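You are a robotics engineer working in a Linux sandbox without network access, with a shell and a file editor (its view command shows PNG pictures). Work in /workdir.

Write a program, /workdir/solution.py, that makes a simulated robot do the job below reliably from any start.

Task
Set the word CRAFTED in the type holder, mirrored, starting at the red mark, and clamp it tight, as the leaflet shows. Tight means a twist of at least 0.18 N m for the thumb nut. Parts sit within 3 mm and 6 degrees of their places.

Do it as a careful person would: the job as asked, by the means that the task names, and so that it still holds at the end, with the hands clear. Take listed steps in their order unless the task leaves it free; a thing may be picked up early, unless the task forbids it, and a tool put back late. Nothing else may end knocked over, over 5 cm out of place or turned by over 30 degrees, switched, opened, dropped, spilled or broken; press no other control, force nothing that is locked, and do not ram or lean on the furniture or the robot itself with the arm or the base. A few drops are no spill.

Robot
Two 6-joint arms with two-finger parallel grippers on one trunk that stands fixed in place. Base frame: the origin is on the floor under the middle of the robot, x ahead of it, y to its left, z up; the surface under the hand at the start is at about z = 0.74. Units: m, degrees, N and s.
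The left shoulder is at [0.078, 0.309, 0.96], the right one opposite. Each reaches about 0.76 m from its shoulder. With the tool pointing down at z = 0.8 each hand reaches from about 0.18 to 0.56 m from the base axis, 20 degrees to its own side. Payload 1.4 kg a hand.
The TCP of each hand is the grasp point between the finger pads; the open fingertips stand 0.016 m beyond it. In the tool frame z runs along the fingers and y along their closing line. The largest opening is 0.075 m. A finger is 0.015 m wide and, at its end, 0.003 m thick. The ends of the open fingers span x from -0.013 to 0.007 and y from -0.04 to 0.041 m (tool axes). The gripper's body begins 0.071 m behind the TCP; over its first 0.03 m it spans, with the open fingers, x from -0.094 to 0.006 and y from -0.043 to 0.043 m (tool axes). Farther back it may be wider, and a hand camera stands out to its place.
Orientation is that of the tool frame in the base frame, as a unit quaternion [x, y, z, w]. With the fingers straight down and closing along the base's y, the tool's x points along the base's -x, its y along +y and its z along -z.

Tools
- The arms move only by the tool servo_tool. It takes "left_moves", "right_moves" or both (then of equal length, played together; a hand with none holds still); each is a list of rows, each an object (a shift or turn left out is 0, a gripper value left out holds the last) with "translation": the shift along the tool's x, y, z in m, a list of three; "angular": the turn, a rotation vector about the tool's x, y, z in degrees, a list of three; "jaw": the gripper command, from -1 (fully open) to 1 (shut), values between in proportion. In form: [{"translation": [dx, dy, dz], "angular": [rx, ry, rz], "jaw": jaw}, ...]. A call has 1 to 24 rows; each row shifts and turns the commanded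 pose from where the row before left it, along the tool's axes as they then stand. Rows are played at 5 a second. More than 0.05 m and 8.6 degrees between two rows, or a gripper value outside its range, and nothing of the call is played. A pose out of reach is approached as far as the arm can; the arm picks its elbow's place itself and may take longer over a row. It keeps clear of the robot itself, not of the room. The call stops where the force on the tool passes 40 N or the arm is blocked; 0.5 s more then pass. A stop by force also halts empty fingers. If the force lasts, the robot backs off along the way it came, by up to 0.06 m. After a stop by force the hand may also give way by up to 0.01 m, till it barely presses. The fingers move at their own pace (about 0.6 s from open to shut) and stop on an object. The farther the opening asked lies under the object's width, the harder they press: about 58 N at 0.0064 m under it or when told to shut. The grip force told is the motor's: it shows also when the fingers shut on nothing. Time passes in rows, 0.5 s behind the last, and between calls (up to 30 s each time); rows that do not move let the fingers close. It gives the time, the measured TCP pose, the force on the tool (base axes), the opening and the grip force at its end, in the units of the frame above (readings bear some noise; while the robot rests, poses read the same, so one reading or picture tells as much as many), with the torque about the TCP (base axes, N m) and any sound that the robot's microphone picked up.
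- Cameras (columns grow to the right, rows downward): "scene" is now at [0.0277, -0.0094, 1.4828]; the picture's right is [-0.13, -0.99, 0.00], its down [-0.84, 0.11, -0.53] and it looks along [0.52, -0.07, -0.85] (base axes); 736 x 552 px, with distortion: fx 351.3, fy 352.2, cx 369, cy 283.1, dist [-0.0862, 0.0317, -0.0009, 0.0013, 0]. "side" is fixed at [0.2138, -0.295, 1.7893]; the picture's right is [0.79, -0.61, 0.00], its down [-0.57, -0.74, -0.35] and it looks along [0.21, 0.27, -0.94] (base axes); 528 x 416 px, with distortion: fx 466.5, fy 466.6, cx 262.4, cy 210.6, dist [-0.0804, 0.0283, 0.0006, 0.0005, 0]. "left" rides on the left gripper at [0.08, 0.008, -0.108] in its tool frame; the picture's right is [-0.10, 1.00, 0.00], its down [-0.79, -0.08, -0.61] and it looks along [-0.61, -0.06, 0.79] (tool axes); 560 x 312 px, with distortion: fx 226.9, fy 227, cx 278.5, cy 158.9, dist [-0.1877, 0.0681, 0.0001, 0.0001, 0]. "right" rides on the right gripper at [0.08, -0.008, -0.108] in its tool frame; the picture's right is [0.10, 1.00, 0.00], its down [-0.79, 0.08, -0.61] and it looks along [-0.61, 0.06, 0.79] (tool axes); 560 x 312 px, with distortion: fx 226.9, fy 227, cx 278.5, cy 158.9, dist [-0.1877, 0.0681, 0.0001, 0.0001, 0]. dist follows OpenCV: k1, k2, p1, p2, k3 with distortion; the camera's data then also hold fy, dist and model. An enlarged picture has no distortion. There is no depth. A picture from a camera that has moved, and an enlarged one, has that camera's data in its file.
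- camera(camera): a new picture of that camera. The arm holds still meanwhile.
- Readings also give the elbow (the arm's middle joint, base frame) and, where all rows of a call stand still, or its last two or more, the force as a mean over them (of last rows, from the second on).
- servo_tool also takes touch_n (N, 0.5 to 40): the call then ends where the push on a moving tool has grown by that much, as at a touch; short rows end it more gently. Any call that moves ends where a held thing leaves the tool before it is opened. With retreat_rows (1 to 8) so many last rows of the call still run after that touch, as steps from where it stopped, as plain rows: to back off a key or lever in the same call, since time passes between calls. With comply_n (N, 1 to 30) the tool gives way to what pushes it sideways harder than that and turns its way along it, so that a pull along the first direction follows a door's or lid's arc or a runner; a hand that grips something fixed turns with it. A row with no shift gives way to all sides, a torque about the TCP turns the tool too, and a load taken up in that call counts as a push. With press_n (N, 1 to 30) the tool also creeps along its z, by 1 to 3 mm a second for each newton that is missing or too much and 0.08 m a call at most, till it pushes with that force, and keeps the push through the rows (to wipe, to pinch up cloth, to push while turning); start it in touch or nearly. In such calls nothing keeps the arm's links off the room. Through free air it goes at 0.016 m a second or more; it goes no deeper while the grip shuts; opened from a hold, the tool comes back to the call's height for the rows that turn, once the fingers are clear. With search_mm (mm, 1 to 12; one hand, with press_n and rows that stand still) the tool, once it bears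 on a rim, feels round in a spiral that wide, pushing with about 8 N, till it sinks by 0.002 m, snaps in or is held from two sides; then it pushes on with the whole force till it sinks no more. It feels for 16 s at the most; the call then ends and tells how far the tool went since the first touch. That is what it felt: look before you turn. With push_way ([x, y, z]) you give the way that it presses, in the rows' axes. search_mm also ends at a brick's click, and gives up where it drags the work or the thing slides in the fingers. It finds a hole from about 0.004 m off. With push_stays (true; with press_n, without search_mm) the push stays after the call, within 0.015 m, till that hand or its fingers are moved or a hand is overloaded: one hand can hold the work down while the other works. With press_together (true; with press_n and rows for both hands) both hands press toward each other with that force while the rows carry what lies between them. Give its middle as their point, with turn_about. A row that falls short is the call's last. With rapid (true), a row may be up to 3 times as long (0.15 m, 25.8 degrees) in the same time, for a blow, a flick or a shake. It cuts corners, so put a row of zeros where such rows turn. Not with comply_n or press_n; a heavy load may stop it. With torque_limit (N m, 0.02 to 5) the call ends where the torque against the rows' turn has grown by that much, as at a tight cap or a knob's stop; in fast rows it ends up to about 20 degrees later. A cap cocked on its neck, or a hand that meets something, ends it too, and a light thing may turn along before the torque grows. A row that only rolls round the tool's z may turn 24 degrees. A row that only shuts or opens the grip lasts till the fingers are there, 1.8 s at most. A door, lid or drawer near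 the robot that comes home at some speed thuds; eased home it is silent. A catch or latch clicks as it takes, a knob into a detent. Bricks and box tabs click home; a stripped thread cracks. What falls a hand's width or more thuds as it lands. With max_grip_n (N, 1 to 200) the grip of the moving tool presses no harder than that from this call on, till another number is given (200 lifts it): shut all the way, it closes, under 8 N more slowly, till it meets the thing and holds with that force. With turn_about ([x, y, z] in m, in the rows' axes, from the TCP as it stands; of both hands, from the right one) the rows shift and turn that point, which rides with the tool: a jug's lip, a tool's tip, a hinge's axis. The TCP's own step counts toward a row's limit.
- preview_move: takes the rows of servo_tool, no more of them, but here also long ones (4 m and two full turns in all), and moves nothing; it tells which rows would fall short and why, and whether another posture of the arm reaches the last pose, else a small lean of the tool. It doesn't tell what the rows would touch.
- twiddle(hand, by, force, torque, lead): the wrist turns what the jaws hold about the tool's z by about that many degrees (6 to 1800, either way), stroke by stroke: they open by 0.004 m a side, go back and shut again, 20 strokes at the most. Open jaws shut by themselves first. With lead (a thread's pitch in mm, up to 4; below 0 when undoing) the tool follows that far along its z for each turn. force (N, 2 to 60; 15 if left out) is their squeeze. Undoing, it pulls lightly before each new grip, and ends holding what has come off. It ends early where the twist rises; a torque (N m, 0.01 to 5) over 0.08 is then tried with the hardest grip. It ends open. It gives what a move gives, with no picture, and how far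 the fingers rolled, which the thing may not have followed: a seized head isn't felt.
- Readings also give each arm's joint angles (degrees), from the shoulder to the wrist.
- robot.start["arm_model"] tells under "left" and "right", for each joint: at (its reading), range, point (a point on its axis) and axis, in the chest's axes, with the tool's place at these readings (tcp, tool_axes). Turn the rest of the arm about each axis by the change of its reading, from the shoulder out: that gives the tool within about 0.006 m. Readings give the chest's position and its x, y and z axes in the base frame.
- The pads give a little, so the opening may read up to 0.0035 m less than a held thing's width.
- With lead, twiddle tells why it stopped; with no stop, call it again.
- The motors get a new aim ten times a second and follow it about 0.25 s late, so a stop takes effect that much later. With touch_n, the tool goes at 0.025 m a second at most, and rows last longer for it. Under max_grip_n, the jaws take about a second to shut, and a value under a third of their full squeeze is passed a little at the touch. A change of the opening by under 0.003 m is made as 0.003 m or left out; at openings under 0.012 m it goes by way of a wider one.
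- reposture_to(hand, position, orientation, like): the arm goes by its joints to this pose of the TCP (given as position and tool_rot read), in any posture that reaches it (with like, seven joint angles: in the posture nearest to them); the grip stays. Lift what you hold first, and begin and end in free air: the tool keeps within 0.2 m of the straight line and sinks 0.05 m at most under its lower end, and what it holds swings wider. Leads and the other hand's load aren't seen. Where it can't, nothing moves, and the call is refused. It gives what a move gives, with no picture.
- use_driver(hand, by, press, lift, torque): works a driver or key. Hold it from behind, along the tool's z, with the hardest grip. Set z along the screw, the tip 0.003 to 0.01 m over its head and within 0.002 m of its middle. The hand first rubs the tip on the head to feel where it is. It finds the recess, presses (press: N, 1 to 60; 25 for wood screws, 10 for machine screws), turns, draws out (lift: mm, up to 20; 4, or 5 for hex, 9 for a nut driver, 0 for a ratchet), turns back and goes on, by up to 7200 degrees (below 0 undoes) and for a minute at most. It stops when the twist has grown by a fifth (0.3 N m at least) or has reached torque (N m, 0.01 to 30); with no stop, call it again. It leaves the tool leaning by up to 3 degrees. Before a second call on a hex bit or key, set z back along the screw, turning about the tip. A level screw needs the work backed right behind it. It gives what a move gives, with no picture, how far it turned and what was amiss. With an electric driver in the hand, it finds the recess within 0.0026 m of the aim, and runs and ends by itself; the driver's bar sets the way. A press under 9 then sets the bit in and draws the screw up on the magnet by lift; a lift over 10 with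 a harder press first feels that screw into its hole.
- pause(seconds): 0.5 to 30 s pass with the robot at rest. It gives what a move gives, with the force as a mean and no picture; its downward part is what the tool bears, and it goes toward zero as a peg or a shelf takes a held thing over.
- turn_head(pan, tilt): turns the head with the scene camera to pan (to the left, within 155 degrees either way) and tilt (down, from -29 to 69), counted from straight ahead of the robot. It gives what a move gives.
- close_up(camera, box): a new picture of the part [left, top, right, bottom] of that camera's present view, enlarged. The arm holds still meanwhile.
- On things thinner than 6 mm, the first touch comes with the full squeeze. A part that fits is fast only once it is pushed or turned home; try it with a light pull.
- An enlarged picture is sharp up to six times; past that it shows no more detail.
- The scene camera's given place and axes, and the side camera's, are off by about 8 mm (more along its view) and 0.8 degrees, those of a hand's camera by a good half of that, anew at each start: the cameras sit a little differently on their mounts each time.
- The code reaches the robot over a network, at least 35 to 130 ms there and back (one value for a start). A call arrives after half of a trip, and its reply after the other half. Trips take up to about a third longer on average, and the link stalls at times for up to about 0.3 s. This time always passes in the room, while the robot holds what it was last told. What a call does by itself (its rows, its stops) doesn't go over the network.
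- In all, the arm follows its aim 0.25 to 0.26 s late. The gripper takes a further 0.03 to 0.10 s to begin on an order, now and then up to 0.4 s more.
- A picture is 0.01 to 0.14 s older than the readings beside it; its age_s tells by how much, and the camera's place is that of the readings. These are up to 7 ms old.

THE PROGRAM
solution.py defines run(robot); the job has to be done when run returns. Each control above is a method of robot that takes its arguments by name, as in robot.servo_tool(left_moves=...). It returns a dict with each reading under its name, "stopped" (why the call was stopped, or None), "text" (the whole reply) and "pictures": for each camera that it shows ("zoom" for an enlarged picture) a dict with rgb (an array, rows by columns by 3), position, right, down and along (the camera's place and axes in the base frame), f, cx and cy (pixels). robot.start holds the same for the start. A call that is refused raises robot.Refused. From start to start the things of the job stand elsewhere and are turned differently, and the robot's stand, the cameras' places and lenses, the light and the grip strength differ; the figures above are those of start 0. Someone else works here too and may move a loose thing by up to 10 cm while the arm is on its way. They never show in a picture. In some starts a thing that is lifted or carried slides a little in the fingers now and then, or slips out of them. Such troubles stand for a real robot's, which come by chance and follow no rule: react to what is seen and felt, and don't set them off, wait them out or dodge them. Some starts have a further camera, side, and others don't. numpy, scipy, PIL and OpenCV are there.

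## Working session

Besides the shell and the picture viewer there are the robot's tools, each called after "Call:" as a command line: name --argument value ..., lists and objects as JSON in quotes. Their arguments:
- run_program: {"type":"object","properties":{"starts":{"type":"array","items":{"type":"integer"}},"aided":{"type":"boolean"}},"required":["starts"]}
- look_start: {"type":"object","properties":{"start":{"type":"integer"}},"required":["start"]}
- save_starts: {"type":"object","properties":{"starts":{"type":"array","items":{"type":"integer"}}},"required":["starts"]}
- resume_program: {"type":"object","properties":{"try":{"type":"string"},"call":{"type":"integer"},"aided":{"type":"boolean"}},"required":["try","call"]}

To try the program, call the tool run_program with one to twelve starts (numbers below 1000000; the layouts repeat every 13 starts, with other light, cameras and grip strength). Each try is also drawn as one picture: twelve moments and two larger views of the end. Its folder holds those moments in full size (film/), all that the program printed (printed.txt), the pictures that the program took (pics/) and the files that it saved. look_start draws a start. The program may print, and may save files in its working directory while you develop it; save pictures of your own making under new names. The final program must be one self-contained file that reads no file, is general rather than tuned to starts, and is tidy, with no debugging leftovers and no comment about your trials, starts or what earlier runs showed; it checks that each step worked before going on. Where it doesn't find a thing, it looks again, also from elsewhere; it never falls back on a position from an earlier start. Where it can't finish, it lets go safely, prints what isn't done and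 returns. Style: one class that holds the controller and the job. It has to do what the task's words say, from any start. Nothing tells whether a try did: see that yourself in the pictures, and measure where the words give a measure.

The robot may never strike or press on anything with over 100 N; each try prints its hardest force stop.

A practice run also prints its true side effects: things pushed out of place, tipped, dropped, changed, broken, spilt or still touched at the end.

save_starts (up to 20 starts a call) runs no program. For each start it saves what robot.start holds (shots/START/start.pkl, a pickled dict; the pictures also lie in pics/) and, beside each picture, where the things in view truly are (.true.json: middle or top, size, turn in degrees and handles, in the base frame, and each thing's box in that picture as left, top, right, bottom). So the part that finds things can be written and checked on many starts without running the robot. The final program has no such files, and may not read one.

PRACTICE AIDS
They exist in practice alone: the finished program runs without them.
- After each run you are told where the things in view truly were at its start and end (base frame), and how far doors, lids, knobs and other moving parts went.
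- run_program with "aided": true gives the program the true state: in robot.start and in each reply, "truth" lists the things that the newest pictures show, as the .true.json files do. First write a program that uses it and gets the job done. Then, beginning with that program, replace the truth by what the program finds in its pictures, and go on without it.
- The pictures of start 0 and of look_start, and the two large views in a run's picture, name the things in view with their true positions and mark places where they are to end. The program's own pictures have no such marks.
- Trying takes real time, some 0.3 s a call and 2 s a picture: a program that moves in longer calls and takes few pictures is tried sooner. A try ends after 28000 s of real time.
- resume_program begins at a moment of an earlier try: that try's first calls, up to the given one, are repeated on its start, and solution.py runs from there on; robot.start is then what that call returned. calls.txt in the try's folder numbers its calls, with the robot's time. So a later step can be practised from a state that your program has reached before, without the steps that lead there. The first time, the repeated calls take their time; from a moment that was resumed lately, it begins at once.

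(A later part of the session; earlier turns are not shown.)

Call:
run_program --starts '[1,2,3,4,5,6,7,8,9,10,11,12]' --aided true

```text
start 1: the program ran to its end; ended at 706 s after 363 calls; force stops 1, the hardest at 41 N; side effects: none; picture: runs/025_start1/film.png
truly, at the start (base frame, m): type holder middle [0.515, -0.08, 0.758], turned -90.0 degrees; brass letter c middle [0.551, 0.249, 0.761], turned -28.0 degrees; brass letter r middle [0.746, 0.23, 0.755], turned 95.0 degrees; brass letter a middle [0.39, 0.151, 0.755], turned 16.0 degrees; brass letter f middle [0.588, 0.027, 0.755], turned -92.0 degrees; brass letter t middle [0.506, 0.11, 0.761], turned 32.0 degrees; brass letter e middle [0.472, 0.274, 0.761], turned -179.0 degrees; brass letter d middle [0.676, 0.186, 0.755], turned -99.0 degrees; blank spacer middle [0.393, -0.243, 0.752], turned 161.0 degrees; clamp plate middle [0.574, -0.335, 0.756], turned -90.0 degrees; thumb nut middle [0.504, -0.33, 0.751], turned 90.0 degrees; thumb nut middle [0.286, -0.336, 0.745], turned -81.0 degrees; clamp plate board middle [0.539, -0.335, 0.747], turned -90.0 degrees; yellow duster middle [0.541, 0.434, 0.75], its own corners [[0.682, 0.357, 0.741], [0.617, 0.542, 0.741], [0.438, 0.536, 0.743], [0.431, 0.359, 0.741]], 58% lying open; brass letter p middle [0.483, 0.186, 0.761], turned 92.0 degrees; brass letter g middle [0.535, 0.189, 0.761], turned -91.0 degrees
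truly, at the end (base frame, m): type holder middle [0.515, -0.08, 0.758], turned -90.0 degrees; brass letter c middle [0.516, -0.131, 0.765], turned -90.0 degrees; brass letter r middle [0.516, -0.116, 0.765], turned -89.0 degrees; brass letter a middle [0.516, -0.099, 0.765], turned -90.0 degrees; brass letter f middle [0.344, 0.112, 0.746], turned 134.0 degrees; brass letter t middle [0.506, 0.11, 0.761], turned 32.0 degrees; brass letter e middle [0.472, 0.274, 0.761], turned -179.0 degrees; brass letter d middle [0.676, 0.186, 0.755], turned -99.0 degrees; blank spacer middle [0.393, -0.243, 0.752], turned 161.0 degrees; clamp plate middle [0.574, -0.335, 0.756], turned -90.0 degrees; thumb nut middle [0.504, -0.33, 0.751], turned 90.0 degrees; thumb nut middle [0.286, -0.336, 0.745], turned -81.0 degrees; brass letter p middle [0.483, 0.186, 0.761], turned 92.0 degrees; brass letter g middle [0.535, 0.189, 0.761], turned -91.0 degrees; letter board middle [0.535, 0.189, 0.743], turned -87.0 degrees; yellow duster middle [0.541, 0.434, 0.75], its own corners [[0.682, 0.357, 0.741], [0.617, 0.542, 0.741], [0.438, 0.536, 0.743], [0.431, 0.359, 0.741]], 58% lying open
cpu 75; setbacks 11: the R isn't where it was x1; the left arm stopped in row 12 (left hand): the force on the tool passed its limit at 41 N (the readings are from after the stop); the commanded pose is now the measured one x1; the left arm didn't follow x2; it found no way there; nothing moved x5; the right arm didn't follow x2 ['Not done: set the F, set the T, set the E, set the D, set the spacer, put the plate on, put a nut on, put a nut on, tighten a nut, tighten a nut, tighten a nut']

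start 2: the program ran to its end; ended at 393 s after 253 calls; force stops 0; side effects: none; picture: runs/025_start2/film.png
truly, at the start (base frame, m): type holder middle [0.503, 0.021, 0.758], turned -91.0 degrees; brass letter c middle [0.519, 0.34, 0.761], turned -93.0 degrees; brass letter r middle [0.691, 0.289, 0.755], turned -115.0 degrees; brass letter a middle [0.404, 0.225, 0.748], turned -109.0 degrees; brass letter f middle [0.563, 0.14, 0.755], turned 61.0 degrees; brass letter t middle [0.498, 0.18, 0.761], turned -8.0 degrees; brass letter e middle [0.485, 0.327, 0.761], turned 22.0 degrees; brass letter d middle [0.573, 0.21, 0.761], turned 172.0 degrees; blank spacer middle [0.566, -0.086, 0.752], turned -63.0 degrees; clamp plate middle [0.575, -0.235, 0.756], turned -90.0 degrees; thumb nut middle [0.505, -0.23, 0.751], turned 90.0 degrees; thumb nut middle [0.43, -0.024, 0.745], turned 42.0 degrees; brass letter p middle [0.459, 0.285, 0.761], turned 81.0 degrees; yellow duster middle [0.541, 0.534, 0.75], its own corners [[0.682, 0.457, 0.741], [0.616, 0.642, 0.741], [0.437, 0.636, 0.743], [0.431, 0.46, 0.741]], 58% lying open; brass letter g middle [0.512, 0.278, 0.761], turned -102.0 degrees; clamp plate board middle [0.54, -0.235, 0.747], turned -90.0 degrees
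truly, at the end (base frame, m): type holder middle [0.503, 0.021, 0.758], turned -91.0 degrees; brass letter c middle [0.503, -0.03, 0.765], turned -91.0 degrees; brass letter r middle [0.504, -0.014, 0.765], turned -91.0 degrees; brass letter a middle [0.326, -0.159, 0.748], turned -76.0 degrees; brass letter f middle [0.563, 0.14, 0.755], turned 61.0 degrees; brass letter t middle [0.498, 0.18, 0.761], turned -8.0 degrees; brass letter e middle [0.485, 0.327, 0.761], turned 22.0 degrees; brass letter d middle [0.573, 0.21, 0.761], turned 172.0 degrees; blank spacer middle [0.566, -0.086, 0.752], turned -63.0 degrees; clamp plate middle [0.575, -0.235, 0.756], turned -90.0 degrees; thumb nut middle [0.505, -0.23, 0.751], turned 90.0 degrees; thumb nut middle [0.43, -0.024, 0.745], turned 42.0 degrees; clamp plate board middle [0.54, -0.235, 0.747], turned -90.0 degrees; brass letter p middle [0.459, 0.285, 0.761], turned 81.0 degrees; brass letter g middle [0.512, 0.278, 0.761], turned -102.0 degrees; letter board middle [0.512, 0.278, 0.743], turned -97.0 degrees
cpu 40; setbacks 11: the R isn't where it was x1; it found no way there; nothing moved x10 ['Not done: set the A, set the F, set the T, set the E, set the D, set the spacer, put the plate on, put a nut on, put a nut on, tighten a nut, tighten a nut, tighten a nut']

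start 3: the program ran to its end; ended at 331 s after 229 calls; force stops 0; side effects: none; picture: runs/025_start3/film.png
truly, at the start (base frame, m): type holder middle [0.524, -0.179, 0.758], turned -91.0 degrees; brass letter c middle [0.523, 0.205, 0.749], turned 2.0 degrees; brass letter r middle [0.738, 0.117, 0.755], turned 106.0 degrees; brass letter a middle [0.413, -0.091, 0.755], turned 79.0 degrees; brass letter f middle [0.562, 0.016, 0.761], turned -119.0 degrees; brass letter t middle [0.534, -0.028, 0.761], turned -14.0 degrees; brass letter e middle [0.485, 0.095, 0.761], turned -120.0 degrees; brass letter d middle [0.587, 0.056, 0.761], turned 4.0 degrees; blank spacer middle [0.399, -0.138, 0.752], turned 95.0 degrees; clamp plate middle [0.575, -0.436, 0.756], turned -89.0 degrees; thumb nut middle [0.505, -0.432, 0.751], turned 91.0 degrees; thumb nut middle [0.416, -0.527, 0.745], turned 121.0 degrees; yellow duster middle [0.541, 0.334, 0.75], its own corners [[0.682, 0.257, 0.741], [0.617, 0.442, 0.741], [0.438, 0.436, 0.743], [0.431, 0.259, 0.741]], 58% lying open; clamp plate board middle [0.54, -0.437, 0.747], turned -89.0 degrees; brass letter p middle [0.487, 0.065, 0.761], turned 89.0 degrees
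truly, at the end (base frame, m): type holder middle [0.524, -0.179, 0.758], turned -91.0 degrees; brass letter r middle [0.397, -0.203, 0.748], turned -109.0 degrees; brass letter a middle [0.413, -0.091, 0.755], turned 79.0 degrees; brass letter f middle [0.562, 0.016, 0.761], turned -119.0 degrees; brass letter t middle [0.534, -0.028, 0.761], turned -14.0 degrees; brass letter e middle [0.485, 0.095, 0.761], turned -120.0 degrees; brass letter d middle [0.587, 0.056, 0.761], turned 4.0 degrees; blank spacer middle [0.399, -0.138, 0.752], turned 95.0 degrees; clamp plate middle [0.575, -0.436, 0.756], turned -89.0 degrees; thumb nut middle [0.505, -0.432, 0.751], turned 91.0 degrees; thumb nut middle [0.416, -0.527, 0.745], turned 121.0 degrees; brass letter p middle [0.487, 0.065, 0.761], turned 89.0 degrees; brass letter g middle [0.54, 0.065, 0.761], turned -94.0 degrees; letter board middle [0.54, 0.065, 0.743], turned -90.0 degrees; clamp plate board middle [0.54, -0.437, 0.747], turned -89.0 degrees; type holder leaflet middle [0.782, -0.203, 0.873], turned -90.0 degrees
cpu 36; setbacks 10: the fingers don't get to the brass x1; it found no way there; nothing moved x9 ['Not done: set the R, set the A, set the F, set the T, set the E, set the D, set the spacer, put the plate on, put a nut on, put a nut on, tighten a nut, tighten a nut, tighten a nut']

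start 4: the program ran to its end; ended at 2484 s after 1266 calls; force stops 0; side effects: none; picture: runs/025_start4/film.png
truly, at the start (base frame, m): type holder middle [0.491, -0.081, 0.758], turned -81.0 degrees; brass letter c middle [0.542, 0.257, 0.761], turned 5.0 degrees; brass letter r middle [0.611, 0.257, 0.761], turned 131.0 degrees; brass letter a middle [0.412, 0.043, 0.755], turned 125.0 degrees; brass letter f middle [0.603, -0.04, 0.755], turned -104.0 degrees; brass letter t middle [0.531, 0.102, 0.761], turned 159.0 degrees; brass letter e middle [0.419, 0.133, 0.755], turned -124.0 degrees; brass letter d middle [0.653, 0.156, 0.748], turned 146.0 degrees; blank spacer middle [0.707, -0.307, 0.752], turned 170.0 degrees; clamp plate middle [0.575, -0.365, 0.756], turned -99.0 degrees; thumb nut middle [0.507, -0.349, 0.751], turned 81.0 degrees; thumb nut middle [0.414, -0.254, 0.745], turned 33.0 degrees; brass letter p middle [0.499, 0.157, 0.761], turned 92.0 degrees; brass letter g middle [0.552, 0.16, 0.761], turned -91.0 degrees; letter board middle [0.552, 0.16, 0.743], turned -87.0 degrees; clamp plate board middle [0.541, -0.36, 0.747], turned -99.0 degrees
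truly, at the end (base frame, m): type holder middle [0.491, -0.081, 0.758], turned -81.0 degrees; brass letter c middle [0.5, -0.131, 0.765], turned -81.0 degrees; brass letter r middle [0.498, -0.116, 0.765], turned -81.0 degrees; brass letter a middle [0.495, -0.1, 0.765], turned -81.0 degrees; brass letter f middle [0.493, -0.086, 0.765], turned -81.0 degrees; brass letter t middle [0.491, -0.073, 0.765], turned -81.0 degrees; brass letter e middle [0.488, -0.06, 0.765], turned -81.0 degrees; brass letter d middle [0.486, -0.046, 0.765], turned -81.0 degrees; blank spacer middle [0.484, -0.032, 0.762], turned -80.0 degrees; clamp plate middle [0.491, -0.081, 0.764], turned -81.0 degrees; thumb nut middle [0.477, 0.015, 0.771], turned -20.0 degrees; thumb nut middle [0.507, -0.177, 0.771], turned -58.0 degrees; yellow duster middle [0.541, 0.434, 0.75], its own corners [[0.682, 0.357, 0.741], [0.617, 0.542, 0.741], [0.438, 0.536, 0.743], [0.431, 0.359, 0.741]], 58% lying open; clamp plate board middle [0.541, -0.36, 0.747], turned -99.0 degrees
cpu 434; setbacks 13: the right arm stopped in row 5 (right hand): the held thing left the tool; the commanded pose is now the measured one x2; the right arm didn't follow x8; the grip on the F is wrong x1; the nut isn't between the fingers x1; the nut doesn't get tight x1 []

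start 5: the program ran to its end; ended at 2613 s after 1473 calls; force stops 0; side effects: none; picture: runs/025_start5/film.png
truly, at the start (base frame, m): type holder middle [0.512, -0.127, 0.758], turned -93.0 degrees; brass letter c middle [0.569, 0.169, 0.761], turned 167.0 degrees; brass letter r middle [0.648, 0.185, 0.755], turned 142.0 degrees; brass letter a middle [0.421, -0.073, 0.755], turned -94.0 degrees; brass letter f middle [0.598, 0.062, 0.761], turned -22.0 degrees; brass letter t middle [0.541, 0.028, 0.761], turned -80.0 degrees; brass letter e middle [0.437, 0.169, 0.746], turned -5.0 degrees; brass letter d middle [0.65, 0.005, 0.755], turned 57.0 degrees; blank spacer middle [0.712, -0.459, 0.752], turned 90.0 degrees; clamp plate middle [0.572, -0.387, 0.756], turned -89.0 degrees; thumb nut middle [0.502, -0.383, 0.751], turned 91.0 degrees; thumb nut middle [0.439, -0.204, 0.745], turned 155.0 degrees; yellow duster middle [0.541, 0.384, 0.75], its own corners [[0.682, 0.307, 0.741], [0.617, 0.492, 0.741], [0.438, 0.486, 0.743], [0.431, 0.309, 0.741]], 58% lying open; clamp plate board middle [0.537, -0.387, 0.747], turned -89.0 degrees; brass letter p middle [0.479, 0.116, 0.761], turned 87.0 degrees; brass letter g middle [0.532, 0.115, 0.761], turned -96.0 degrees
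truly, at the end (base frame, m): type holder middle [0.513, -0.128, 0.758], turned -93.0 degrees; brass letter c middle [0.512, -0.179, 0.765], turned -93.0 degrees; brass letter r middle [0.512, -0.164, 0.765], turned -93.0 degrees; brass letter a middle [0.513, -0.148, 0.765], turned -93.0 degrees; brass letter f middle [0.514, -0.133, 0.765], turned -93.0 degrees; brass letter t middle [0.515, -0.12, 0.765], turned -93.0 degrees; brass letter e middle [0.515, -0.106, 0.765], turned -93.0 degrees; brass letter d middle [0.516, -0.092, 0.765], turned -93.0 degrees; blank spacer middle [0.516, -0.078, 0.763], turned -93.0 degrees; clamp plate middle [0.514, -0.128, 0.764], turned 87.0 degrees; thumb nut middle [0.519, -0.031, 0.771], turned -24.0 degrees; thumb nut middle [0.509, -0.225, 0.771], turned 48.0 degrees; clamp plate board middle [0.537, -0.387, 0.747], turned -89.0 degrees; yellow duster middle [0.541, 0.384, 0.75], its own corners [[0.682, 0.307, 0.741], [0.617, 0.492, 0.741], [0.438, 0.486, 0.743], [0.431, 0.309, 0.741]], 58% lying open
cpu 392; setbacks 8: the grip on the C is wrong x1; the left arm stopped in row 14 (left hand): the held thing left the tool; the commanded pose is now the measured one x1; the right arm didn't follow x1; the right arm stopped in row 5 (right hand): the held thing left the tool; the commanded pose is now the measured one x1; the spacer isn't between the fingers x1; the nut doesn't get tight x2; the grip on the nut is  []

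start 6: the program ran to its end; ended at 674 s after 360 calls; force stops 0; side effects: none; picture: runs/025_start6/film.png
truly, at the start (base frame, m): type holder middle [0.519, -0.082, 0.758], turned -92.0 degrees; brass letter c middle [0.563, 0.3, 0.761], turned 112.0 degrees; brass letter r middle [0.661, 0.253, 0.755], turned -94.0 degrees; brass letter a middle [0.474, 0.161, 0.761], turned 75.0 degrees; brass letter f middle [0.66, 0.039, 0.755], turned -86.0 degrees; brass letter t middle [0.514, 0.072, 0.747], turned -155.0 degrees; brass letter e middle [0.475, 0.239, 0.761], turned -8.0 degrees; brass letter d middle [0.727, 0.156, 0.755], turned 89.0 degrees; blank spacer middle [0.647, -0.258, 0.752], turned -128.0 degrees; clamp plate middle [0.575, -0.335, 0.756], turned -90.0 degrees; thumb nut middle [0.505, -0.33, 0.751], turned 90.0 degrees; thumb nut middle [0.448, -0.133, 0.745], turned 18.0 degrees; clamp plate board middle [0.54, -0.335, 0.747], turned -90.0 degrees; yellow duster middle [0.541, 0.434, 0.75], its own corners [[0.682, 0.357, 0.741], [0.617, 0.542, 0.741], [0.438, 0.536, 0.743], [0.431, 0.359, 0.741]], 58% lying open; brass letter p middle [0.493, 0.195, 0.761], turned 93.0 degrees; brass letter g middle [0.546, 0.199, 0.761], turned -90.0 degrees
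truly, at the end (base frame, m): type holder middle [0.519, -0.082, 0.758], turned -92.0 degrees; brass letter c middle [0.518, -0.133, 0.765], turned -92.0 degrees; brass letter r middle [0.519, -0.118, 0.765], turned -93.0 degrees; brass letter a middle [0.52, -0.102, 0.765], turned -93.0 degrees; brass letter f middle [0.52, -0.087, 0.765], turned -93.0 degrees; brass letter t middle [0.382, 0.078, 0.747], turned -91.0 degrees; brass letter e middle [0.475, 0.239, 0.761], turned -8.0 degrees; brass letter d middle [0.727, 0.156, 0.755], turned 89.0 degrees; blank spacer middle [0.647, -0.258, 0.752], turned -128.0 degrees; clamp plate middle [0.575, -0.335, 0.756], turned -90.0 degrees; thumb nut middle [0.505, -0.33, 0.751], turned 90.0 degrees; thumb nut middle [0.448, -0.133, 0.745], turned 18.0 degrees; yellow duster middle [0.541, 0.434, 0.75], its own corners [[0.682, 0.357, 0.741], [0.617, 0.542, 0.741], [0.438, 0.536, 0.743], [0.431, 0.359, 0.741]], 58% lying open; clamp plate board middle [0.54, -0.335, 0.747], turned -90.0 degrees; brass letter p middle [0.494, 0.195, 0.761], turned 93.0 degrees
cpu 75; setbacks 10: it found no way there; nothing moved x5; the right arm didn't follow x5 ['Not done: set the T, set the E, set the D, set the spacer, put the plate on, put a nut on, put a nut on, tighten a nut, tighten a nut, tighten a nut']

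start 7: the program ran to its end; ended at 2580 s after 1433 calls; force stops 0; side effects: none; picture: runs/025_start7/film.png
truly, at the start (base frame, m): type holder middle [0.515, -0.08, 0.758], turned -90.0 degrees; brass letter c middle [0.528, 0.25, 0.761], turned -97.0 degrees; brass letter r middle [0.655, 0.205, 0.755], turned -101.0 degrees; brass letter a middle [0.437, 0.16, 0.761], turned -122.0 degrees; brass letter f middle [0.651, 0.059, 0.755], turned 175.0 degrees; brass letter t middle [0.514, 0.057, 0.749], turned -174.0 degrees; brass letter e middle [0.476, 0.261, 0.761], turned -106.0 degrees; brass letter d middle [0.719, 0.174, 0.755], turned 164.0 degrees; blank spacer middle [0.668, -0.253, 0.752], turned -176.0 degrees; clamp plate middle [0.572, -0.346, 0.756], turned -92.0 degrees; thumb nut middle [0.502, -0.339, 0.751], turned 88.0 degrees; thumb nut middle [0.412, -0.198, 0.745], turned -27.0 degrees; yellow duster middle [0.541, 0.434, 0.75], its own corners [[0.682, 0.357, 0.741], [0.617, 0.542, 0.741], [0.438, 0.536, 0.743], [0.431, 0.359, 0.741]], 58% lying open; clamp plate board middle [0.537, -0.345, 0.747], turned -92.0 degrees; brass letter p middle [0.464, 0.2, 0.761], turned 77.0 degrees; brass letter g middle [0.516, 0.189, 0.761], turned -106.0 degrees
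truly, at the end (base frame, m): type holder middle [0.516, -0.08, 0.758], turned -90.0 degrees; brass letter c middle [0.517, -0.131, 0.765], turned -90.0 degrees; brass letter r middle [0.517, -0.116, 0.765], turned -90.0 degrees; brass letter a middle [0.517, -0.1, 0.765], turned -90.0 degrees; brass letter f middle [0.517, -0.085, 0.765], turned -90.0 degrees; brass letter t middle [0.516, -0.072, 0.765], turned -90.0 degrees; brass letter e middle [0.516, -0.059, 0.765], turned -90.0 degrees; brass letter d middle [0.516, -0.045, 0.765], turned -90.0 degrees; blank spacer middle [0.516, -0.031, 0.762], turned -90.0 degrees; clamp plate middle [0.517, -0.08, 0.764], turned 90.0 degrees; thumb nut middle [0.516, 0.017, 0.771], turned 34.0 degrees; thumb nut middle [0.517, -0.177, 0.771], turned -129.0 degrees; yellow duster middle [0.541, 0.434, 0.75], its own corners [[0.682, 0.357, 0.741], [0.617, 0.542, 0.741], [0.438, 0.536, 0.743], [0.431, 0.359, 0.741]], 58% lying open; clamp plate board middle [0.537, -0.345, 0.747], turned -92.0 degrees; brass letter p middle [0.464, 0.2, 0.761], turned 77.0 degrees
cpu 402; setbacks 8: the brass isn't where it was x2; the right arm didn't follow x3; the brass isn't between the fingers x1; the nut doesn't get tight x2 []

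start 8: the program ran to its end; ended at 1059 s after 518 calls; force stops 0; side effects: none; picture: runs/025_start8/film.png
truly, at the start (base frame, m): type holder middle [0.536, 0.023, 0.758], turned -94.0 degrees; brass letter c middle [0.521, 0.315, 0.761], turned -39.0 degrees; brass letter r middle [0.654, 0.285, 0.748], turned -173.0 degrees; brass letter a middle [0.422, 0.146, 0.755], turned 36.0 degrees; brass letter f middle [0.6, 0.166, 0.761], turned -113.0 degrees; brass letter t middle [0.54, 0.203, 0.761], turned 89.0 degrees; brass letter e middle [0.403, 0.274, 0.755], turned -11.0 degrees; brass letter d middle [0.603, 0.241, 0.761], turned -1.0 degrees; blank spacer middle [0.45, -0.101, 0.752], turned -166.0 degrees; clamp plate middle [0.574, -0.257, 0.756], turned -85.0 degrees; thumb nut middle [0.504, -0.258, 0.751], turned 95.0 degrees; thumb nut middle [0.365, -0.126, 0.745], turned -15.0 degrees; clamp plate board middle [0.539, -0.26, 0.747], turned -85.0 degrees; yellow duster middle [0.541, 0.534, 0.75], its own corners [[0.682, 0.457, 0.741], [0.617, 0.642, 0.741], [0.438, 0.636, 0.743], [0.431, 0.459, 0.741]], 58% lying open; brass letter p middle [0.487, 0.265, 0.761], turned 89.0 degrees; brass letter g middle [0.54, 0.265, 0.761], turned -94.0 degrees
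truly, at the end (base frame, m): type holder middle [0.536, 0.023, 0.758], turned -94.0 degrees; brass letter c middle [0.533, -0.028, 0.765], turned -94.0 degrees; brass letter r middle [0.534, -0.013, 0.765], turned -94.0 degrees; brass letter a middle [0.535, 0.003, 0.765], turned -94.0 degrees; brass letter f middle [0.536, 0.018, 0.765], turned -94.0 degrees; brass letter t middle [0.537, 0.031, 0.765], turned -94.0 degrees; brass letter e middle [0.538, 0.044, 0.765], turned -94.0 degrees; brass letter d middle [0.539, 0.058, 0.765], turned -94.0 degrees; blank spacer middle [0.54, 0.073, 0.763], turned 87.0 degrees; clamp plate middle [0.574, -0.257, 0.756], turned -85.0 degrees; thumb nut middle [0.504, -0.258, 0.751], turned 95.0 degrees; thumb nut middle [0.365, -0.126, 0.745], turned -15.0 degrees; brass letter p middle [0.487, 0.265, 0.761], turned 89.0 degrees; yellow duster middle [0.541, 0.534, 0.75], its own corners [[0.682, 0.457, 0.741], [0.617, 0.642, 0.741], [0.438, 0.636, 0.743], [0.431, 0.459, 0.741]], 58% lying open; brass letter g middle [0.54, 0.265, 0.761], turned -94.0 degrees; letter board middle [0.54, 0.265, 0.743], turned -90.0 degrees
cpu 83; setbacks 16: it found no way there; nothing moved x2; the right arm didn't follow x3; the grip on the T is wrong x1; no hand can get at the plate x10 ['Not done: put the plate on, put a nut on, put a nut on, tighten a nut, tighten a nut, tighten a nut']

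start 9: the program ran to its end; ended at 1998 s after 1134 calls; force stops 0; side effects: none; picture: runs/025_start9/film.png
truly, at the start (base frame, m): type holder middle [0.54, 0.021, 0.758], turned -95.0 degrees; brass letter c middle [0.56, 0.361, 0.761], turned -160.0 degrees; brass letter r middle [0.587, 0.305, 0.761], turned -1.0 degrees; brass letter a middle [0.433, 0.191, 0.749], turned 103.0 degrees; brass letter f middle [0.657, 0.091, 0.755], turned -5.0 degrees; brass letter t middle [0.558, 0.184, 0.761], turned -137.0 degrees; brass letter e middle [0.383, 0.306, 0.755], turned -84.0 degrees; brass letter d middle [0.597, 0.269, 0.761], turned -85.0 degrees; blank spacer middle [0.428, -0.262, 0.752], turned 44.0 degrees; clamp plate middle [0.576, -0.25, 0.756], turned -89.0 degrees; thumb nut middle [0.506, -0.246, 0.751], turned 91.0 degrees; thumb nut middle [0.337, -0.111, 0.745], turned -145.0 degrees; brass letter p middle [0.491, 0.269, 0.761], turned 89.0 degrees; brass letter g middle [0.544, 0.269, 0.761], turned -94.0 degrees; letter board middle [0.544, 0.269, 0.743], turned -90.0 degrees; clamp plate board middle [0.541, -0.251, 0.747], turned -89.0 degrees
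truly, at the end (base frame, m): type holder middle [0.539, 0.021, 0.758], turned -95.0 degrees; brass letter c middle [0.536, -0.03, 0.765], turned -95.0 degrees; brass letter r middle [0.537, -0.015, 0.765], turned -95.0 degrees; brass letter a middle [0.539, 0.001, 0.765], turned -95.0 degrees; brass letter f middle [0.54, 0.015, 0.765], turned -95.0 degrees; brass letter t middle [0.541, 0.029, 0.765], turned -95.0 degrees; brass letter e middle [0.542, 0.042, 0.765], turned -95.0 degrees; brass letter d middle [0.543, 0.056, 0.765], turned -95.0 degrees; blank spacer middle [0.545, 0.072, 0.763], turned 85.0 degrees; clamp plate middle [0.54, 0.02, 0.764], turned -95.0 degrees; thumb nut middle [0.532, -0.076, 0.771], turned -13.0 degrees; thumb nut middle [0.549, 0.117, 0.771], turned -135.0 degrees; brass letter p middle [0.491, 0.269, 0.761], turned 89.0 degrees; yellow duster middle [0.541, 0.534, 0.75], its own corners [[0.682, 0.457, 0.741], [0.617, 0.642, 0.741], [0.438, 0.636, 0.743], [0.431, 0.459, 0.741]], 58% lying open; brass letter g middle [0.544, 0.269, 0.761], turned -94.0 degrees; letter board middle [0.544, 0.269, 0.743], turned -90.0 degrees
cpu 258; setbacks 3: the nut doesn't get tight x2; the grip on the nut is wrong x1 []

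start 10: the program ran to its end; ended at 1984 s after 1128 calls; force stops 1, the hardest at 42 N; side effects: none; picture: runs/025_start10/film.png
truly, at the start (base frame, m): type holder middle [0.497, -0.175, 0.758], turned -90.0 degrees; brass letter c middle [0.559, 0.162, 0.761], turned 116.0 degrees; brass letter r middle [0.661, 0.156, 0.749], turned -80.0 degrees; brass letter a middle [0.432, 0.029, 0.755], turned 78.0 degrees; brass letter f middle [0.596, -0.149, 0.755], turned -6.0 degrees; brass letter t middle [0.556, -0.013, 0.761], turned -50.0 degrees; brass letter e middle [0.43, 0.157, 0.755], turned 171.0 degrees; brass letter d middle [0.67, 0.041, 0.755], turned 103.0 degrees; blank spacer middle [0.637, -0.295, 0.752], turned -154.0 degrees; clamp plate middle [0.575, -0.435, 0.756], turned -90.0 degrees; thumb nut middle [0.505, -0.43, 0.751], turned 90.0 degrees; thumb nut middle [0.403, -0.258, 0.745], turned -64.0 degrees; yellow duster middle [0.541, 0.334, 0.75], its own corners [[0.682, 0.257, 0.741], [0.617, 0.442, 0.741], [0.438, 0.436, 0.743], [0.431, 0.259, 0.741]], 58% lying open; clamp plate board middle [0.54, -0.435, 0.747], turned -90.0 degrees; brass letter p middle [0.487, 0.065, 0.761], turned 89.0 degrees; brass letter g middle [0.54, 0.065, 0.761], turned -94.0 degrees
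truly, at the end (base frame, m): type holder middle [0.498, -0.175, 0.758], turned -90.0 degrees; brass letter c middle [0.498, -0.226, 0.765], turned -90.0 degrees; brass letter r middle [0.498, -0.211, 0.765], turned -90.0 degrees; brass letter a middle [0.499, -0.195, 0.765], turned -90.0 degrees; brass letter f middle [0.499, -0.18, 0.765], turned -90.0 degrees; brass letter t middle [0.499, -0.167, 0.765], turned -90.0 degrees; brass letter e middle [0.499, -0.154, 0.765], turned -90.0 degrees; brass letter d middle [0.499, -0.139, 0.765], turned -90.0 degrees; blank spacer middle [0.499, -0.125, 0.762], turned -90.0 degrees; clamp plate middle [0.499, -0.174, 0.764], turned 90.0 degrees; thumb nut middle [0.5, -0.078, 0.771], turned -6.0 degrees; thumb nut middle [0.498, -0.272, 0.771], turned -157.0 degrees; clamp plate board middle [0.54, -0.434, 0.747], turned -90.0 degrees; yellow duster middle [0.541, 0.334, 0.75], its own corners [[0.682, 0.257, 0.741], [0.617, 0.442, 0.741], [0.438, 0.436, 0.743], [0.431, 0.259, 0.741]], 58% lying open
cpu 140; setbacks 4: the right arm didn't follow x2; the right arm stopped in row 11 (right hand): the force on the tool passed its limit at 42 N (the readings are from after the stop); the commanded pose is now the measured one x1; the nut doesn't get tight x1 []

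start 11: the program ran to its end; ended at 2132 s after 1253 calls; force stops 0; side effects: none; picture: runs/025_start11/film.png
truly, at the start (base frame, m): type holder middle [0.48, -0.08, 0.758], turned -83.0 degrees; brass letter c middle [0.553, 0.305, 0.747], turned 80.0 degrees; brass letter r middle [0.557, 0.229, 0.761], turned 34.0 degrees; brass letter a middle [0.483, 0.109, 0.761], turned -159.0 degrees; brass letter f middle [0.562, -0.041, 0.755], turned 2.0 degrees; brass letter t middle [0.519, 0.112, 0.761], turned 87.0 degrees; brass letter e middle [0.47, 0.238, 0.761], turned -96.0 degrees; brass letter d middle [0.67, 0.194, 0.755], turned -157.0 degrees; blank spacer middle [0.56, 0.047, 0.752], turned 92.0 degrees; clamp plate middle [0.575, -0.335, 0.756], turned -90.0 degrees; thumb nut middle [0.505, -0.33, 0.751], turned 90.0 degrees; thumb nut middle [0.4, -0.211, 0.745], turned 131.0 degrees; clamp plate board middle [0.54, -0.335, 0.747], turned -90.0 degrees; yellow duster middle [0.541, 0.434, 0.75], its own corners [[0.682, 0.357, 0.741], [0.617, 0.542, 0.741], [0.438, 0.536, 0.743], [0.431, 0.359, 0.741]], 58% lying open; brass letter p middle [0.468, 0.176, 0.761], turned 87.0 degrees; brass letter g middle [0.521, 0.174, 0.761], turned -96.0 degrees
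truly, at the end (base frame, m): type holder middle [0.48, -0.08, 0.758], turned -83.0 degrees; brass letter c middle [0.487, -0.13, 0.765], turned -83.0 degrees; brass letter r middle [0.486, -0.116, 0.765], turned -83.0 degrees; brass letter a middle [0.484, -0.1, 0.765], turned -83.0 degrees; brass letter f middle [0.482, -0.085, 0.765], turned -83.0 degrees; brass letter t middle [0.481, -0.072, 0.765], turned -83.0 degrees; brass letter e middle [0.479, -0.059, 0.765], turned -83.0 degrees; brass letter d middle [0.477, -0.045, 0.765], turned -83.0 degrees; blank spacer middle [0.476, -0.03, 0.762], turned 97.0 degrees; clamp plate middle [0.481, -0.08, 0.764], turned -84.0 degrees; thumb nut middle [0.47, 0.016, 0.771], turned -1.0 degrees; thumb nut middle [0.493, -0.176, 0.771], turned 38.0 degrees; yellow duster middle [0.541, 0.434, 0.75], its own corners [[0.682, 0.357, 0.741], [0.617, 0.542, 0.741], [0.438, 0.536, 0.743], [0.431, 0.359, 0.741]], 58% lying open; clamp plate board middle [0.54, -0.335, 0.747], turned -90.0 degrees; brass letter p middle [0.468, 0.176, 0.761], turned 87.0 degrees
cpu 269; setbacks 4: it found no way there; nothing moved x1; the right arm didn't follow x1; the nut doesn't get tight x2 []

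start 12: the program ran to its end; ended at 2154 s after 1185 calls; force stops 0; side effects: none; picture: runs/025_start12/film.png
truly, at the start (base frame, m): type holder middle [0.505, -0.083, 0.758], turned -91.0 degrees; brass letter c middle [0.538, 0.257, 0.761], turned 75.0 degrees; brass letter r middle [0.699, 0.245, 0.755], turned -3.0 degrees; brass letter a middle [0.498, 0.07, 0.761], turned 109.0 degrees; brass letter f middle [0.64, -0.01, 0.755], turned -89.0 degrees; brass letter t middle [0.533, 0.105, 0.761], turned 92.0 degrees; brass letter e middle [0.474, 0.26, 0.761], turned 80.0 degrees; brass letter d middle [0.691, 0.203, 0.755], turned 6.0 degrees; blank spacer middle [0.416, -0.138, 0.752], turned 15.0 degrees; clamp plate middle [0.571, -0.348, 0.756], turned -85.0 degrees; thumb nut middle [0.501, -0.349, 0.751], turned 95.0 degrees; thumb nut middle [0.458, -0.382, 0.749], turned 155.0 degrees; yellow duster middle [0.541, 0.434, 0.75], its own corners [[0.682, 0.357, 0.741], [0.617, 0.542, 0.741], [0.438, 0.536, 0.743], [0.431, 0.359, 0.741]], 58% lying open; clamp plate board middle [0.536, -0.351, 0.747], turned -85.0 degrees; brass letter p middle [0.477, 0.164, 0.761], turned 92.0 degrees
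truly, at the end (base frame, m): type holder middle [0.505, -0.084, 0.758], turned -91.0 degrees; brass letter c middle [0.505, -0.135, 0.765], turned -91.0 degrees; brass letter r middle [0.506, -0.12, 0.765], turned -91.0 degrees; brass letter a middle [0.506, -0.104, 0.765], turned -91.0 degrees; brass letter f middle [0.506, -0.089, 0.765], turned -91.0 degrees; brass letter t middle [0.506, -0.076, 0.765], turned -91.0 degrees; brass letter e middle [0.506, -0.062, 0.765], turned -91.0 degrees; brass letter d middle [0.506, -0.048, 0.765], turned -91.0 degrees; blank spacer middle [0.506, -0.034, 0.762], turned 90.0 degrees; clamp plate middle [0.506, -0.083, 0.764], turned 89.0 degrees; thumb nut middle [0.505, -0.181, 0.771], turned -1.0 degrees; thumb nut middle [0.507, 0.013, 0.771], turned 171.0 degrees; yellow duster middle [0.541, 0.434, 0.75], its own corners [[0.682, 0.357, 0.741], [0.617, 0.542, 0.741], [0.438, 0.536, 0.743], [0.431, 0.359, 0.741]], 58% lying open; clamp plate board middle [0.538, -0.351, 0.747], turned -85.0 degrees; brass letter p middle [0.477, 0.164, 0.761], turned 92.0 degrees
cpu 311; setbacks 1: the nut doesn't get tight x1 []
```

```bash
cd /workdir; pkill -f "while true" ; pkill sleep; sed -n '1,8p;40,48p' mon.txt; tail -4 mon.txt; for s in 2 3; do echo "== $s"; grep -v " take \| face " runs/025_start$s/log.txt | cut -c1-200 | tail -42 | head -26; done
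```

```text
00:50:16 Mem:            3984         352        3093          13         773        3631 1.59 1.01 0.42 2/127 5582
  RSS %CPU COMMAND
13692  0.2 /process_api --firecracker-init --addr 0.0.0.0:2024 --max-ws-buffer-size 32768 --block-lo
00:51:16 Mem:            3984        2905         570          13         743        1078 5.92 2.10 0.82 22/186 5702
  RSS %CPU COMMAND
01:00:17 Mem:            3984        1956         962          13        1317        2028 3.25 2.94 1.85 3/176 5813
  RSS %CPU COMMAND
01:01:17 Mem:            3984        1727        1288          13        1220        2256 1.47 2.49 1.77 2/169 5846
  RSS %CPU COMMAND
  RSS %CPU COMMAND
13640  0.2 /process_api --firecracker-init --addr 0.0.0.0:2024 --max-ws-buffer-size 32768 --block-lo
Terminated                 sleep 60
== 2
[174 t283] line_up R [-1.3  3.1 17.8  0.9  0.2 -1.1]
[179 t298] EXTRA close_up {'1.78 times; it has an f, cx and cy of its own': ''}
[179 t298] line_up R [-0.9 -0.5 14.1  0.1  0.   0.3]
[180 t301] lowered 0.0004
[188 t313] EXTRA close_up {'1.22 times; it has an f, cx and cy of its own': ''}
[189 t313] EXTRA close_up {'5.46 times; it has an f, cx and cy of its own': ''}
[190 t313] EXTRA close_up {'5.68 times; it has an f, cx and cy of its own': ''}
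[190 t313] row R 0.85 -0.5 0.0
[191 t313] EXTRA close_up {'5.61 times; it has an f, cx and cy of its own': ''}
[191 t313] survey 12 [('F', 'u', 0.92), ('brass', 's', 0.72)]
[193 t318] EXTRA close_up {'2.01 times; it has an f, cx and cy of its own': ''}
[193 t318] advance brass side left [ 0.32 -0.15] [-12.0, 30.0, 121.0, 17.0, -5.0, 27.0]
[195 t325] EXTRA close_up {'2.17 times; it has an f, cx and cy of its own': ''}
[198 t332] EXTRA close_up {'3.38 times; it has an f, cx and cy of its own': ''}
[200 t336] EXTRA close_up {'3.38 times; it has an f, cx and cy of its own': ''}
[205 t344] EXTRA close_up {'2.86 times; it has an f, cx and cy of its own': ''}
[205 t344] held brass ok 0.74 [ 2.3 -0.3 -1.6 -0.4  0.   0.4]
[214 t361] EXTRA close_up {'1.22 times; it has an f, cx and cy of its own': ''}
[215 t361] EXTRA close_up {'5.46 times; it has an f, cx and cy of its own': ''}
[216 t361] EXTRA close_up {'5.68 times; it has an f, cx and cy of its own': ''}
[217 t361] EXTRA close_up {'5.63 times; it has an f, cx and cy of its own': ''}
[218 t361] EXTRA close_up {'5.61 times; it has an f, cx and cy of its own': ''}
[218 t361] survey 12 [('brass', 's', 0.75), ('F', 'u', 0.93)]
[220 t368] EXTRA close_up {'2.00 times; it has an f, cx and cy of its own': ''}
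[220 t368] advance brass side left [0.33 0.05] [-57.0, 46.0, 107.0, -21.0, -13.0, 14.0]
[223 t380] EXTRA close_up {'2.10 times; it has an f, cx and cy of its own': ''}
== 3
[175 t303] EXTRA servo_tool {'left hand out of reach, approached as far as the arm can': 'row 1 (row 1: the arm would meet the other arm; short by 0.027 m and 1.0 degrees)'}
[176 t303] EXTRA servo_tool {'left hand out of reach, approached as far as the arm can': 'row 1 (row 1: the arm would meet the other arm; short by 0.027 m and 1.0 degrees)'}
[177 t304] EXTRA servo_tool {'left hand out of reach, approached as far as the arm can': 'row 1 (row 1: the arm would meet the other arm; short by 0.027 m and 1.0 degrees)'}
[178 t305] EXTRA servo_tool {'left hand out of reach, approached as far as the arm can': 'row 1 (row 1: the arm would meet the other arm; short by 0.027 m and 1.0 degrees)'}
[179 t306] EXTRA servo_tool {'left hand out of reach, approached as far as the arm can': 'row 1 (row 1: the arm would meet the other arm; short by 0.027 m and 1.0 degrees)'}
[180 t306] EXTRA close_up {'3.27 times; it has an f, cx and cy of its own': ''}
[181 t306] EXTRA servo_tool {'left hand out of reach, approached as far as the arm can': 'row 1 (row 1: the arm would meet the other arm; short by 0.025 m and 1.0 degrees)'}
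[182 t307] EXTRA servo_tool {'left hand out of reach, approached as far as the arm can': 'row 1 (row 1: the arm would meet the other arm; short by 0.027 m and 1.0 degrees)'}
[183 t308] EXTRA servo_tool {'left hand out of reach, approached as far as the arm can': 'row 1 (row 1: the arm would meet the other arm; short by 0.027 m and 1.0 degrees)'}
[184 t309] EXTRA servo_tool {'left hand out of reach, approached as far as the arm can': 'row 1 (row 1: the arm would meet the other arm; short by 0.027 m and 1.0 degrees)'}
[185 t310] EXTRA servo_tool {'left hand out of reach, approached as far as the arm can': 'row 1 (row 1: the arm would meet the other arm; short by 0.027 m and 1.0 degrees)'}
[186 t310] EXTRA servo_tool {'left hand out of reach, approached as far as the arm can': 'row 1 (row 1: the arm would meet the other arm; short by 0.027 m and 1.0 degrees)'}
[187 t310] EXTRA close_up {'3.27 times; it has an f, cx and cy of its own': ''}
[188 t311] EXTRA servo_tool {'left hand out of reach, approached as far as the arm can': 'row 1 (row 1: the arm would meet the other arm; short by 0.025 m and 1.0 degrees)'}
[189 t312] EXTRA servo_tool {'left hand out of reach, approached as far as the arm can': 'row 1 (row 1: the arm would meet the other arm; short by 0.027 m and 1.0 degrees)'}
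[190 t313] EXTRA servo_tool {'left hand out of reach, approached as far as the arm can': 'row 1 (row 1: the arm would meet the other arm; short by 0.027 m and 1.0 degrees)'}
[191 t313] EXTRA servo_tool {'left hand out of reach, approached as far as the arm can': 'row 1 (row 1: the arm would meet the other arm; short by 0.027 m and 1.0 degrees)'}
[192 t314] EXTRA servo_tool {'left hand out of reach, approached as far as the arm can': 'row 1 (row 1: the arm would meet the other arm; short by 0.027 m and 1.0 degrees)'}
[193 t315] EXTRA servo_tool {'left hand out of reach, approached as far as the arm can': 'row 1 (row 1: the arm would meet the other arm; short by 0.027 m and 1.0 degrees)'}
[194 t315] EXTRA close_up {'3.27 times; it has an f, cx and cy of its own': ''}
[195 t316] EXTRA servo_tool {'left hand out of reach, approached as far as the arm can': 'row 1 (row 1: the arm would meet the other arm; short by 0.027 m and 1.0 degrees)'}
[196 t317] EXTRA servo_tool {'left hand out of reach, approached as far as the arm can': 'row 1 (row 1: the arm would meet the other arm; short by 0.027 m and 1.0 degrees)'}
[197 t317] EXTRA servo_tool {'left hand out of reach, approached as far as the arm can': 'row 1 (row 1: the arm would meet the other arm; short by 0.027 m and 1.0 degrees)'}
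[198 t318] EXTRA servo_tool {'left hand out of reach, approached as far as the arm can': 'row 1 (row 1: the arm would meet the other arm; short by 0.027 m and 1.0 degrees)'}
[199 t319] EXTRA servo_tool {'left hand out of reach, approached as far as the arm can': 'row 1 (row 1: the arm would meet the other arm; short by 0.026 m and 1.0 degrees)'}
[200 t320] EXTRA servo_tool {'left hand out of reach, approached as far as the arm can': 'row 1 (row 1: the arm would meet the other arm; short by 0.027 m and 1.0 degrees)'}
```

```bash
cd /workdir && cat > lg.sh <<'E'
#!/bin/sh
# lg.sh run_start [pattern-to-drop]
grep -v "EXTRA close_up" runs/$1/log.txt | sed 's/out of reach, approached as far as the arm can/OOR/; s/EXTRA servo_tool//' | grep -v "${2:- face }" | cut -c1-${W:-190}
E
chmod +x lg.sh; for s in 1 2 3 4 5 6 7 8 9 10 11 12; do echo "== $s"; ./lg.sh 025_start$s | grep "OOR\|STOP\|SOUND" | awk '{k=$3 $4 $5 $9 $10 $11 $12 $13 $14 $15; if(k!=p)print; p=k}' | head -7; done; ./lg.sh 025_start3 | sed -n 1,32p
```

```text
== 1
[207 t400] STOP servo_tool stopped in row 12 (left hand): the force on the tool passed its limit at 41 N (the readings are from after the stop); the commanded pose is now the measured one
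[257 t519]  {'left hand OOR': 'row 17 (row 17: the arm would meet the other arm; short by 0.014 m and 3.0 degrees)', 'stops so far': '1, the hardest at 41 N'}
[260 t524]  {'left hand OOR': 'row 19 (row 19: joint 4 at its end (1 is at the shoulder); short by 0.022 m and 6.0 degrees)', 'stops so far': '1, the hardest at 41 N'}
[325 t645]  {'right hand OOR': 'row 17 (row 17: the arm would meet the other arm; short by 0.034 m and 3.0 degrees)', 'stops so far': '1, the hardest at 41 N'}
[338 t674]  {'right hand OOR': 'row 18 (row 18: the arm would meet the other arm; short by 0.027 m and 3.0 degrees)', 'stops so far': '1, the hardest at 41 N'}
[353 t703]  {'left hand OOR': 'row 1 (row 1: the arm would meet the other arm; short by 0.014 m and 4.0 degrees)', 'stops so far': '1, the hardest at 41 N'}
== 2
[224 t380]  {'left hand OOR': 'row 1 (row 1: the arm would meet the other arm; short by 0.019 m and 3.0 degrees)'}
== 3
[158 t289]  {'left hand OOR': 'row 22 (row 22: the arm would meet the other arm; short by 0.039 m and 6.0 degrees)'}
[161 t293]  {'left hand OOR': 'row 1 (row 1: the arm would meet the other arm; short by 0.006 m and 0.0 degrees)'}
== 4
[116 t201] STOP servo_tool stopped in row 5 (right hand): the held thing left the tool; the commanded pose is now the measured one
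[160 t293]  {'right hand OOR': 'row 17 (row 17: the arm would meet the other arm; short by 0.006 m and 0.0 degrees)'}
[170 t318]  {'right hand OOR': 'row 16 (row 16: the arm would meet the other arm; short by 0.018 m and 1.0 degrees)'}
[181 t344]  {'right hand OOR': 'row 18 (row 18: the arm would meet the other arm; short by 0.012 m and 0.0 degrees)'}
[203 t396]  {'right hand OOR': 'row 16 (row 16: the arm would meet the other arm; short by 0.006 m and 0.0 degrees)'}
[215 t423]  {'right hand OOR': 'row 18 (row 18: the arm would meet the other arm; short by 0.011 m and 0.0 degrees)'}
[381 t759] STOP servo_tool stopped in row 5 (right hand): the held thing left the tool; the commanded pose is now the measured one
== 5
[321 t586] STOP servo_tool stopped in row 14 (left hand): the held thing left the tool; the commanded pose is now the measured one
[357 t664]  {'right hand OOR': 'row 19 (row 19: the arm would meet the other arm; short by 0.014 m and 3.0 degrees)'}
[469 t900] STOP servo_tool stopped in row 5 (right hand): the held thing left the tool; the commanded pose is now the measured one
== 6
[301 t547]  {'right hand OOR': 'row 19 (row 19: the arm would meet the other arm; short by 0.028 m and 5.0 degrees)'}
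[313 t574]  {'right hand OOR': 'row 20 (row 20: the arm would meet the other arm; short by 0.036 m and 6.0 degrees)'}
[315 t576]  {'right hand OOR': 'row 1 (row 1: the arm would meet the other arm; short by 0.025 m and 5.0 degrees)'}
[320 t587]  {'right hand OOR': 'row 24 (row 24: joint 4 at its end (1 is at the shoulder); short by 0.008 m and 2.0 degrees)'}
[328 t605]  {'right hand OOR': 'row 18 (row 18: the arm would meet the other arm; short by 0.038 m and 7.0 degrees)'}
[332 t615]  {'right hand OOR': 'row 20 (row 20: joint 4 at its end (1 is at the shoulder); short by 0.03 m and 7.0 degrees)'}
[340 t633]  {'right hand OOR': 'row 20 (row 20: the arm would meet the other arm; short by 0.036 m and 6.0 degrees)'}
== 7
[278 t525]  {'right hand OOR': 'row 21 (row 21: the arm would meet the other arm; short by 0.032 m and 4.0 degrees)'}
[288 t553]  {'right hand OOR': 'row 18 (row 18: the arm would meet the other arm; short by 0.011 m and 1.0 degrees)', 'the left forearm leant on something, up to 4 N': ''}
[299 t580]  {'right hand OOR': 'row 21 (row 21: the arm would meet the other arm; short by 0.008 m and 1.0 degrees)'}
[301 t582]  {'right hand OOR': 'row 1 (row 1: the arm would meet the other arm; short by 0.012 m and 5.0 degrees)'}
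[312 t610]  {'right hand OOR': 'row 21 (row 21: the arm would meet the other arm; short by 0.017 m and 2.0 degrees)'}
[315 t616]  {'right hand OOR': 'row 8 (row 8: the arm would meet the other arm; short by 0.003 m and 1.0 degrees)'}
[316 t617]  {'right hand OOR': 'row 1 (row 1: the arm would meet the other arm; short by 0.048 m and 2.0 degrees)'}
== 8
[114 t225]  {'right hand OOR': 'row 16 (row 16: the arm would meet the other arm; short by 0.026 m and 6.0 degrees)'}
[118 t234]  {'right hand OOR': 'row 15 (row 15: joint 4 at its end (1 is at the shoulder); short by 0.017 m and 5.0 degrees)'}
[179 t356]  {'right hand OOR': 'row 18 (row 18: the arm would meet the other arm; short by 0.045 m and 8.0 degrees)'}
[189 t382]  {'right hand OOR': 'row 17 (row 17: the arm would meet the other arm; short by 0.025 m and 4.0 degrees)'}
[193 t392]  {'right hand OOR': 'row 18 (row 18: joint 4 at its end (1 is at the shoulder); short by 0.018 m and 4.0 degrees)'}
== 9
== 10
[139 t266]  {'right hand OOR': 'row 14 (row 14: the arm would meet the other arm; short by 0.032 m and 6.0 degrees)'}
[152 t294]  {'right hand OOR': 'row 11 (row 11: the arm would meet the other arm; short by 0.02 m and 4.0 degrees)'}
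[397 t803] STOP servo_tool stopped in row 11 (right hand): the force on the tool passed its limit at 42 N (the readings are from after the stop); the commanded pose is now the measured one
== 11
[76 t129]  {'right hand OOR': 'row 18 (row 18: the arm would meet the other arm; short by 0.028 m and 4.0 degrees)'}
[79 t134]  {'right hand OOR': 'row 4 (row 4: the arm would meet the other arm; short by 0.004 m and 3.0 degrees)'}
== 12
[6 t8] EXTRA camera {'taken': ''}
[14 t8] survey 14 [('brass', 'f', 0.79)]
[42 t52] advance brass front left [ 0.29 -0.11] [-12.0, 56.0, 72.0, 49.0, -7.0, 76.0]
[47 t67] take brass [2.1 0.1 1.2]
[49 t72] take brass [-0.4  0.2 -2. ]
[52 t79] take brass [0.1 0.5 0.8]
[73 t104] survey 14 [('brass', 'f', 0.74)]
[76 t115] advance brass front left [0.35 0.04] [-49.0, 41.0, 114.0, -10.0, -42.0, 45.0]
[80 t128] take brass [3.6 2.2 0.5]
[82 t132] take brass [-0.6 -3.9 -0.3]
[84 t136] take brass [-0.4 -0.1 -0.5]
[100 t160] survey 14 []
[100 t160] advance C upright right direct [51.0, 48.0, 84.0, 43.0, 15.0, -82.0]
[105 t173] take C [3.1 0.8 1.1]
[107 t177] take C [-0.5  0.5  0.1]
[115 t188] line_up C [-1.8 -0.4 15.   0.9  0.5  0.6]
[116 t191] lowered 0.0002
[126 t204] row C 0.9 -0.2 -0.4
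[126 t204] survey 13 []
[126 t204] advance R upright left [ 0.37 -0.28] [-16.0, 77.0, 42.0, 4.0, -1.0, -0.0]
[131 t216] take R [-0.4  4.2  1.1]
[134 t224] take R [0.3 0.8 0.3]
[139 t232] held R ok 0.8 [-2.3  0.6  2.1 -0.2 -1.2  1.9]
[155 t273] survey 13 [('brass', 's', 0.75)]
[157 t278] advance brass side left [0.3  0.16] [-47.0, 70.0, 53.0, 26.0, -44.0, 51.0]
[158 t289]  {'left hand OOR': 'row 22 (row 22: the arm would meet the other arm; short by 0.039 m and 6.0 degrees)'}
[161 t293]  {'left hand OOR': 'row 1 (row 1: the arm would meet the other arm; short by 0.006 m and 0.0 degrees)'}
[162 t294]  {'left hand OOR': 'row 1 (row 1: the arm would meet the other arm; short by 0.029 m and 2.0 degrees)'}
[163 t295]  {'left hand OOR': 'row 1 (row 1: the arm would meet the other arm; short by 0.028 m and 1.0 degrees)'}
[164 t296]  {'left hand OOR': 'row 1 (row 1: the arm would meet the other arm; short by 0.028 m and 1.0 degrees)'}
[165 t296]  {'left hand OOR': 'row 1 (row 1: the arm would meet the other arm; short by 0.028 m and 1.0 degrees)'}
[166 t296] take brass [45.6 38.5 25.3]
```

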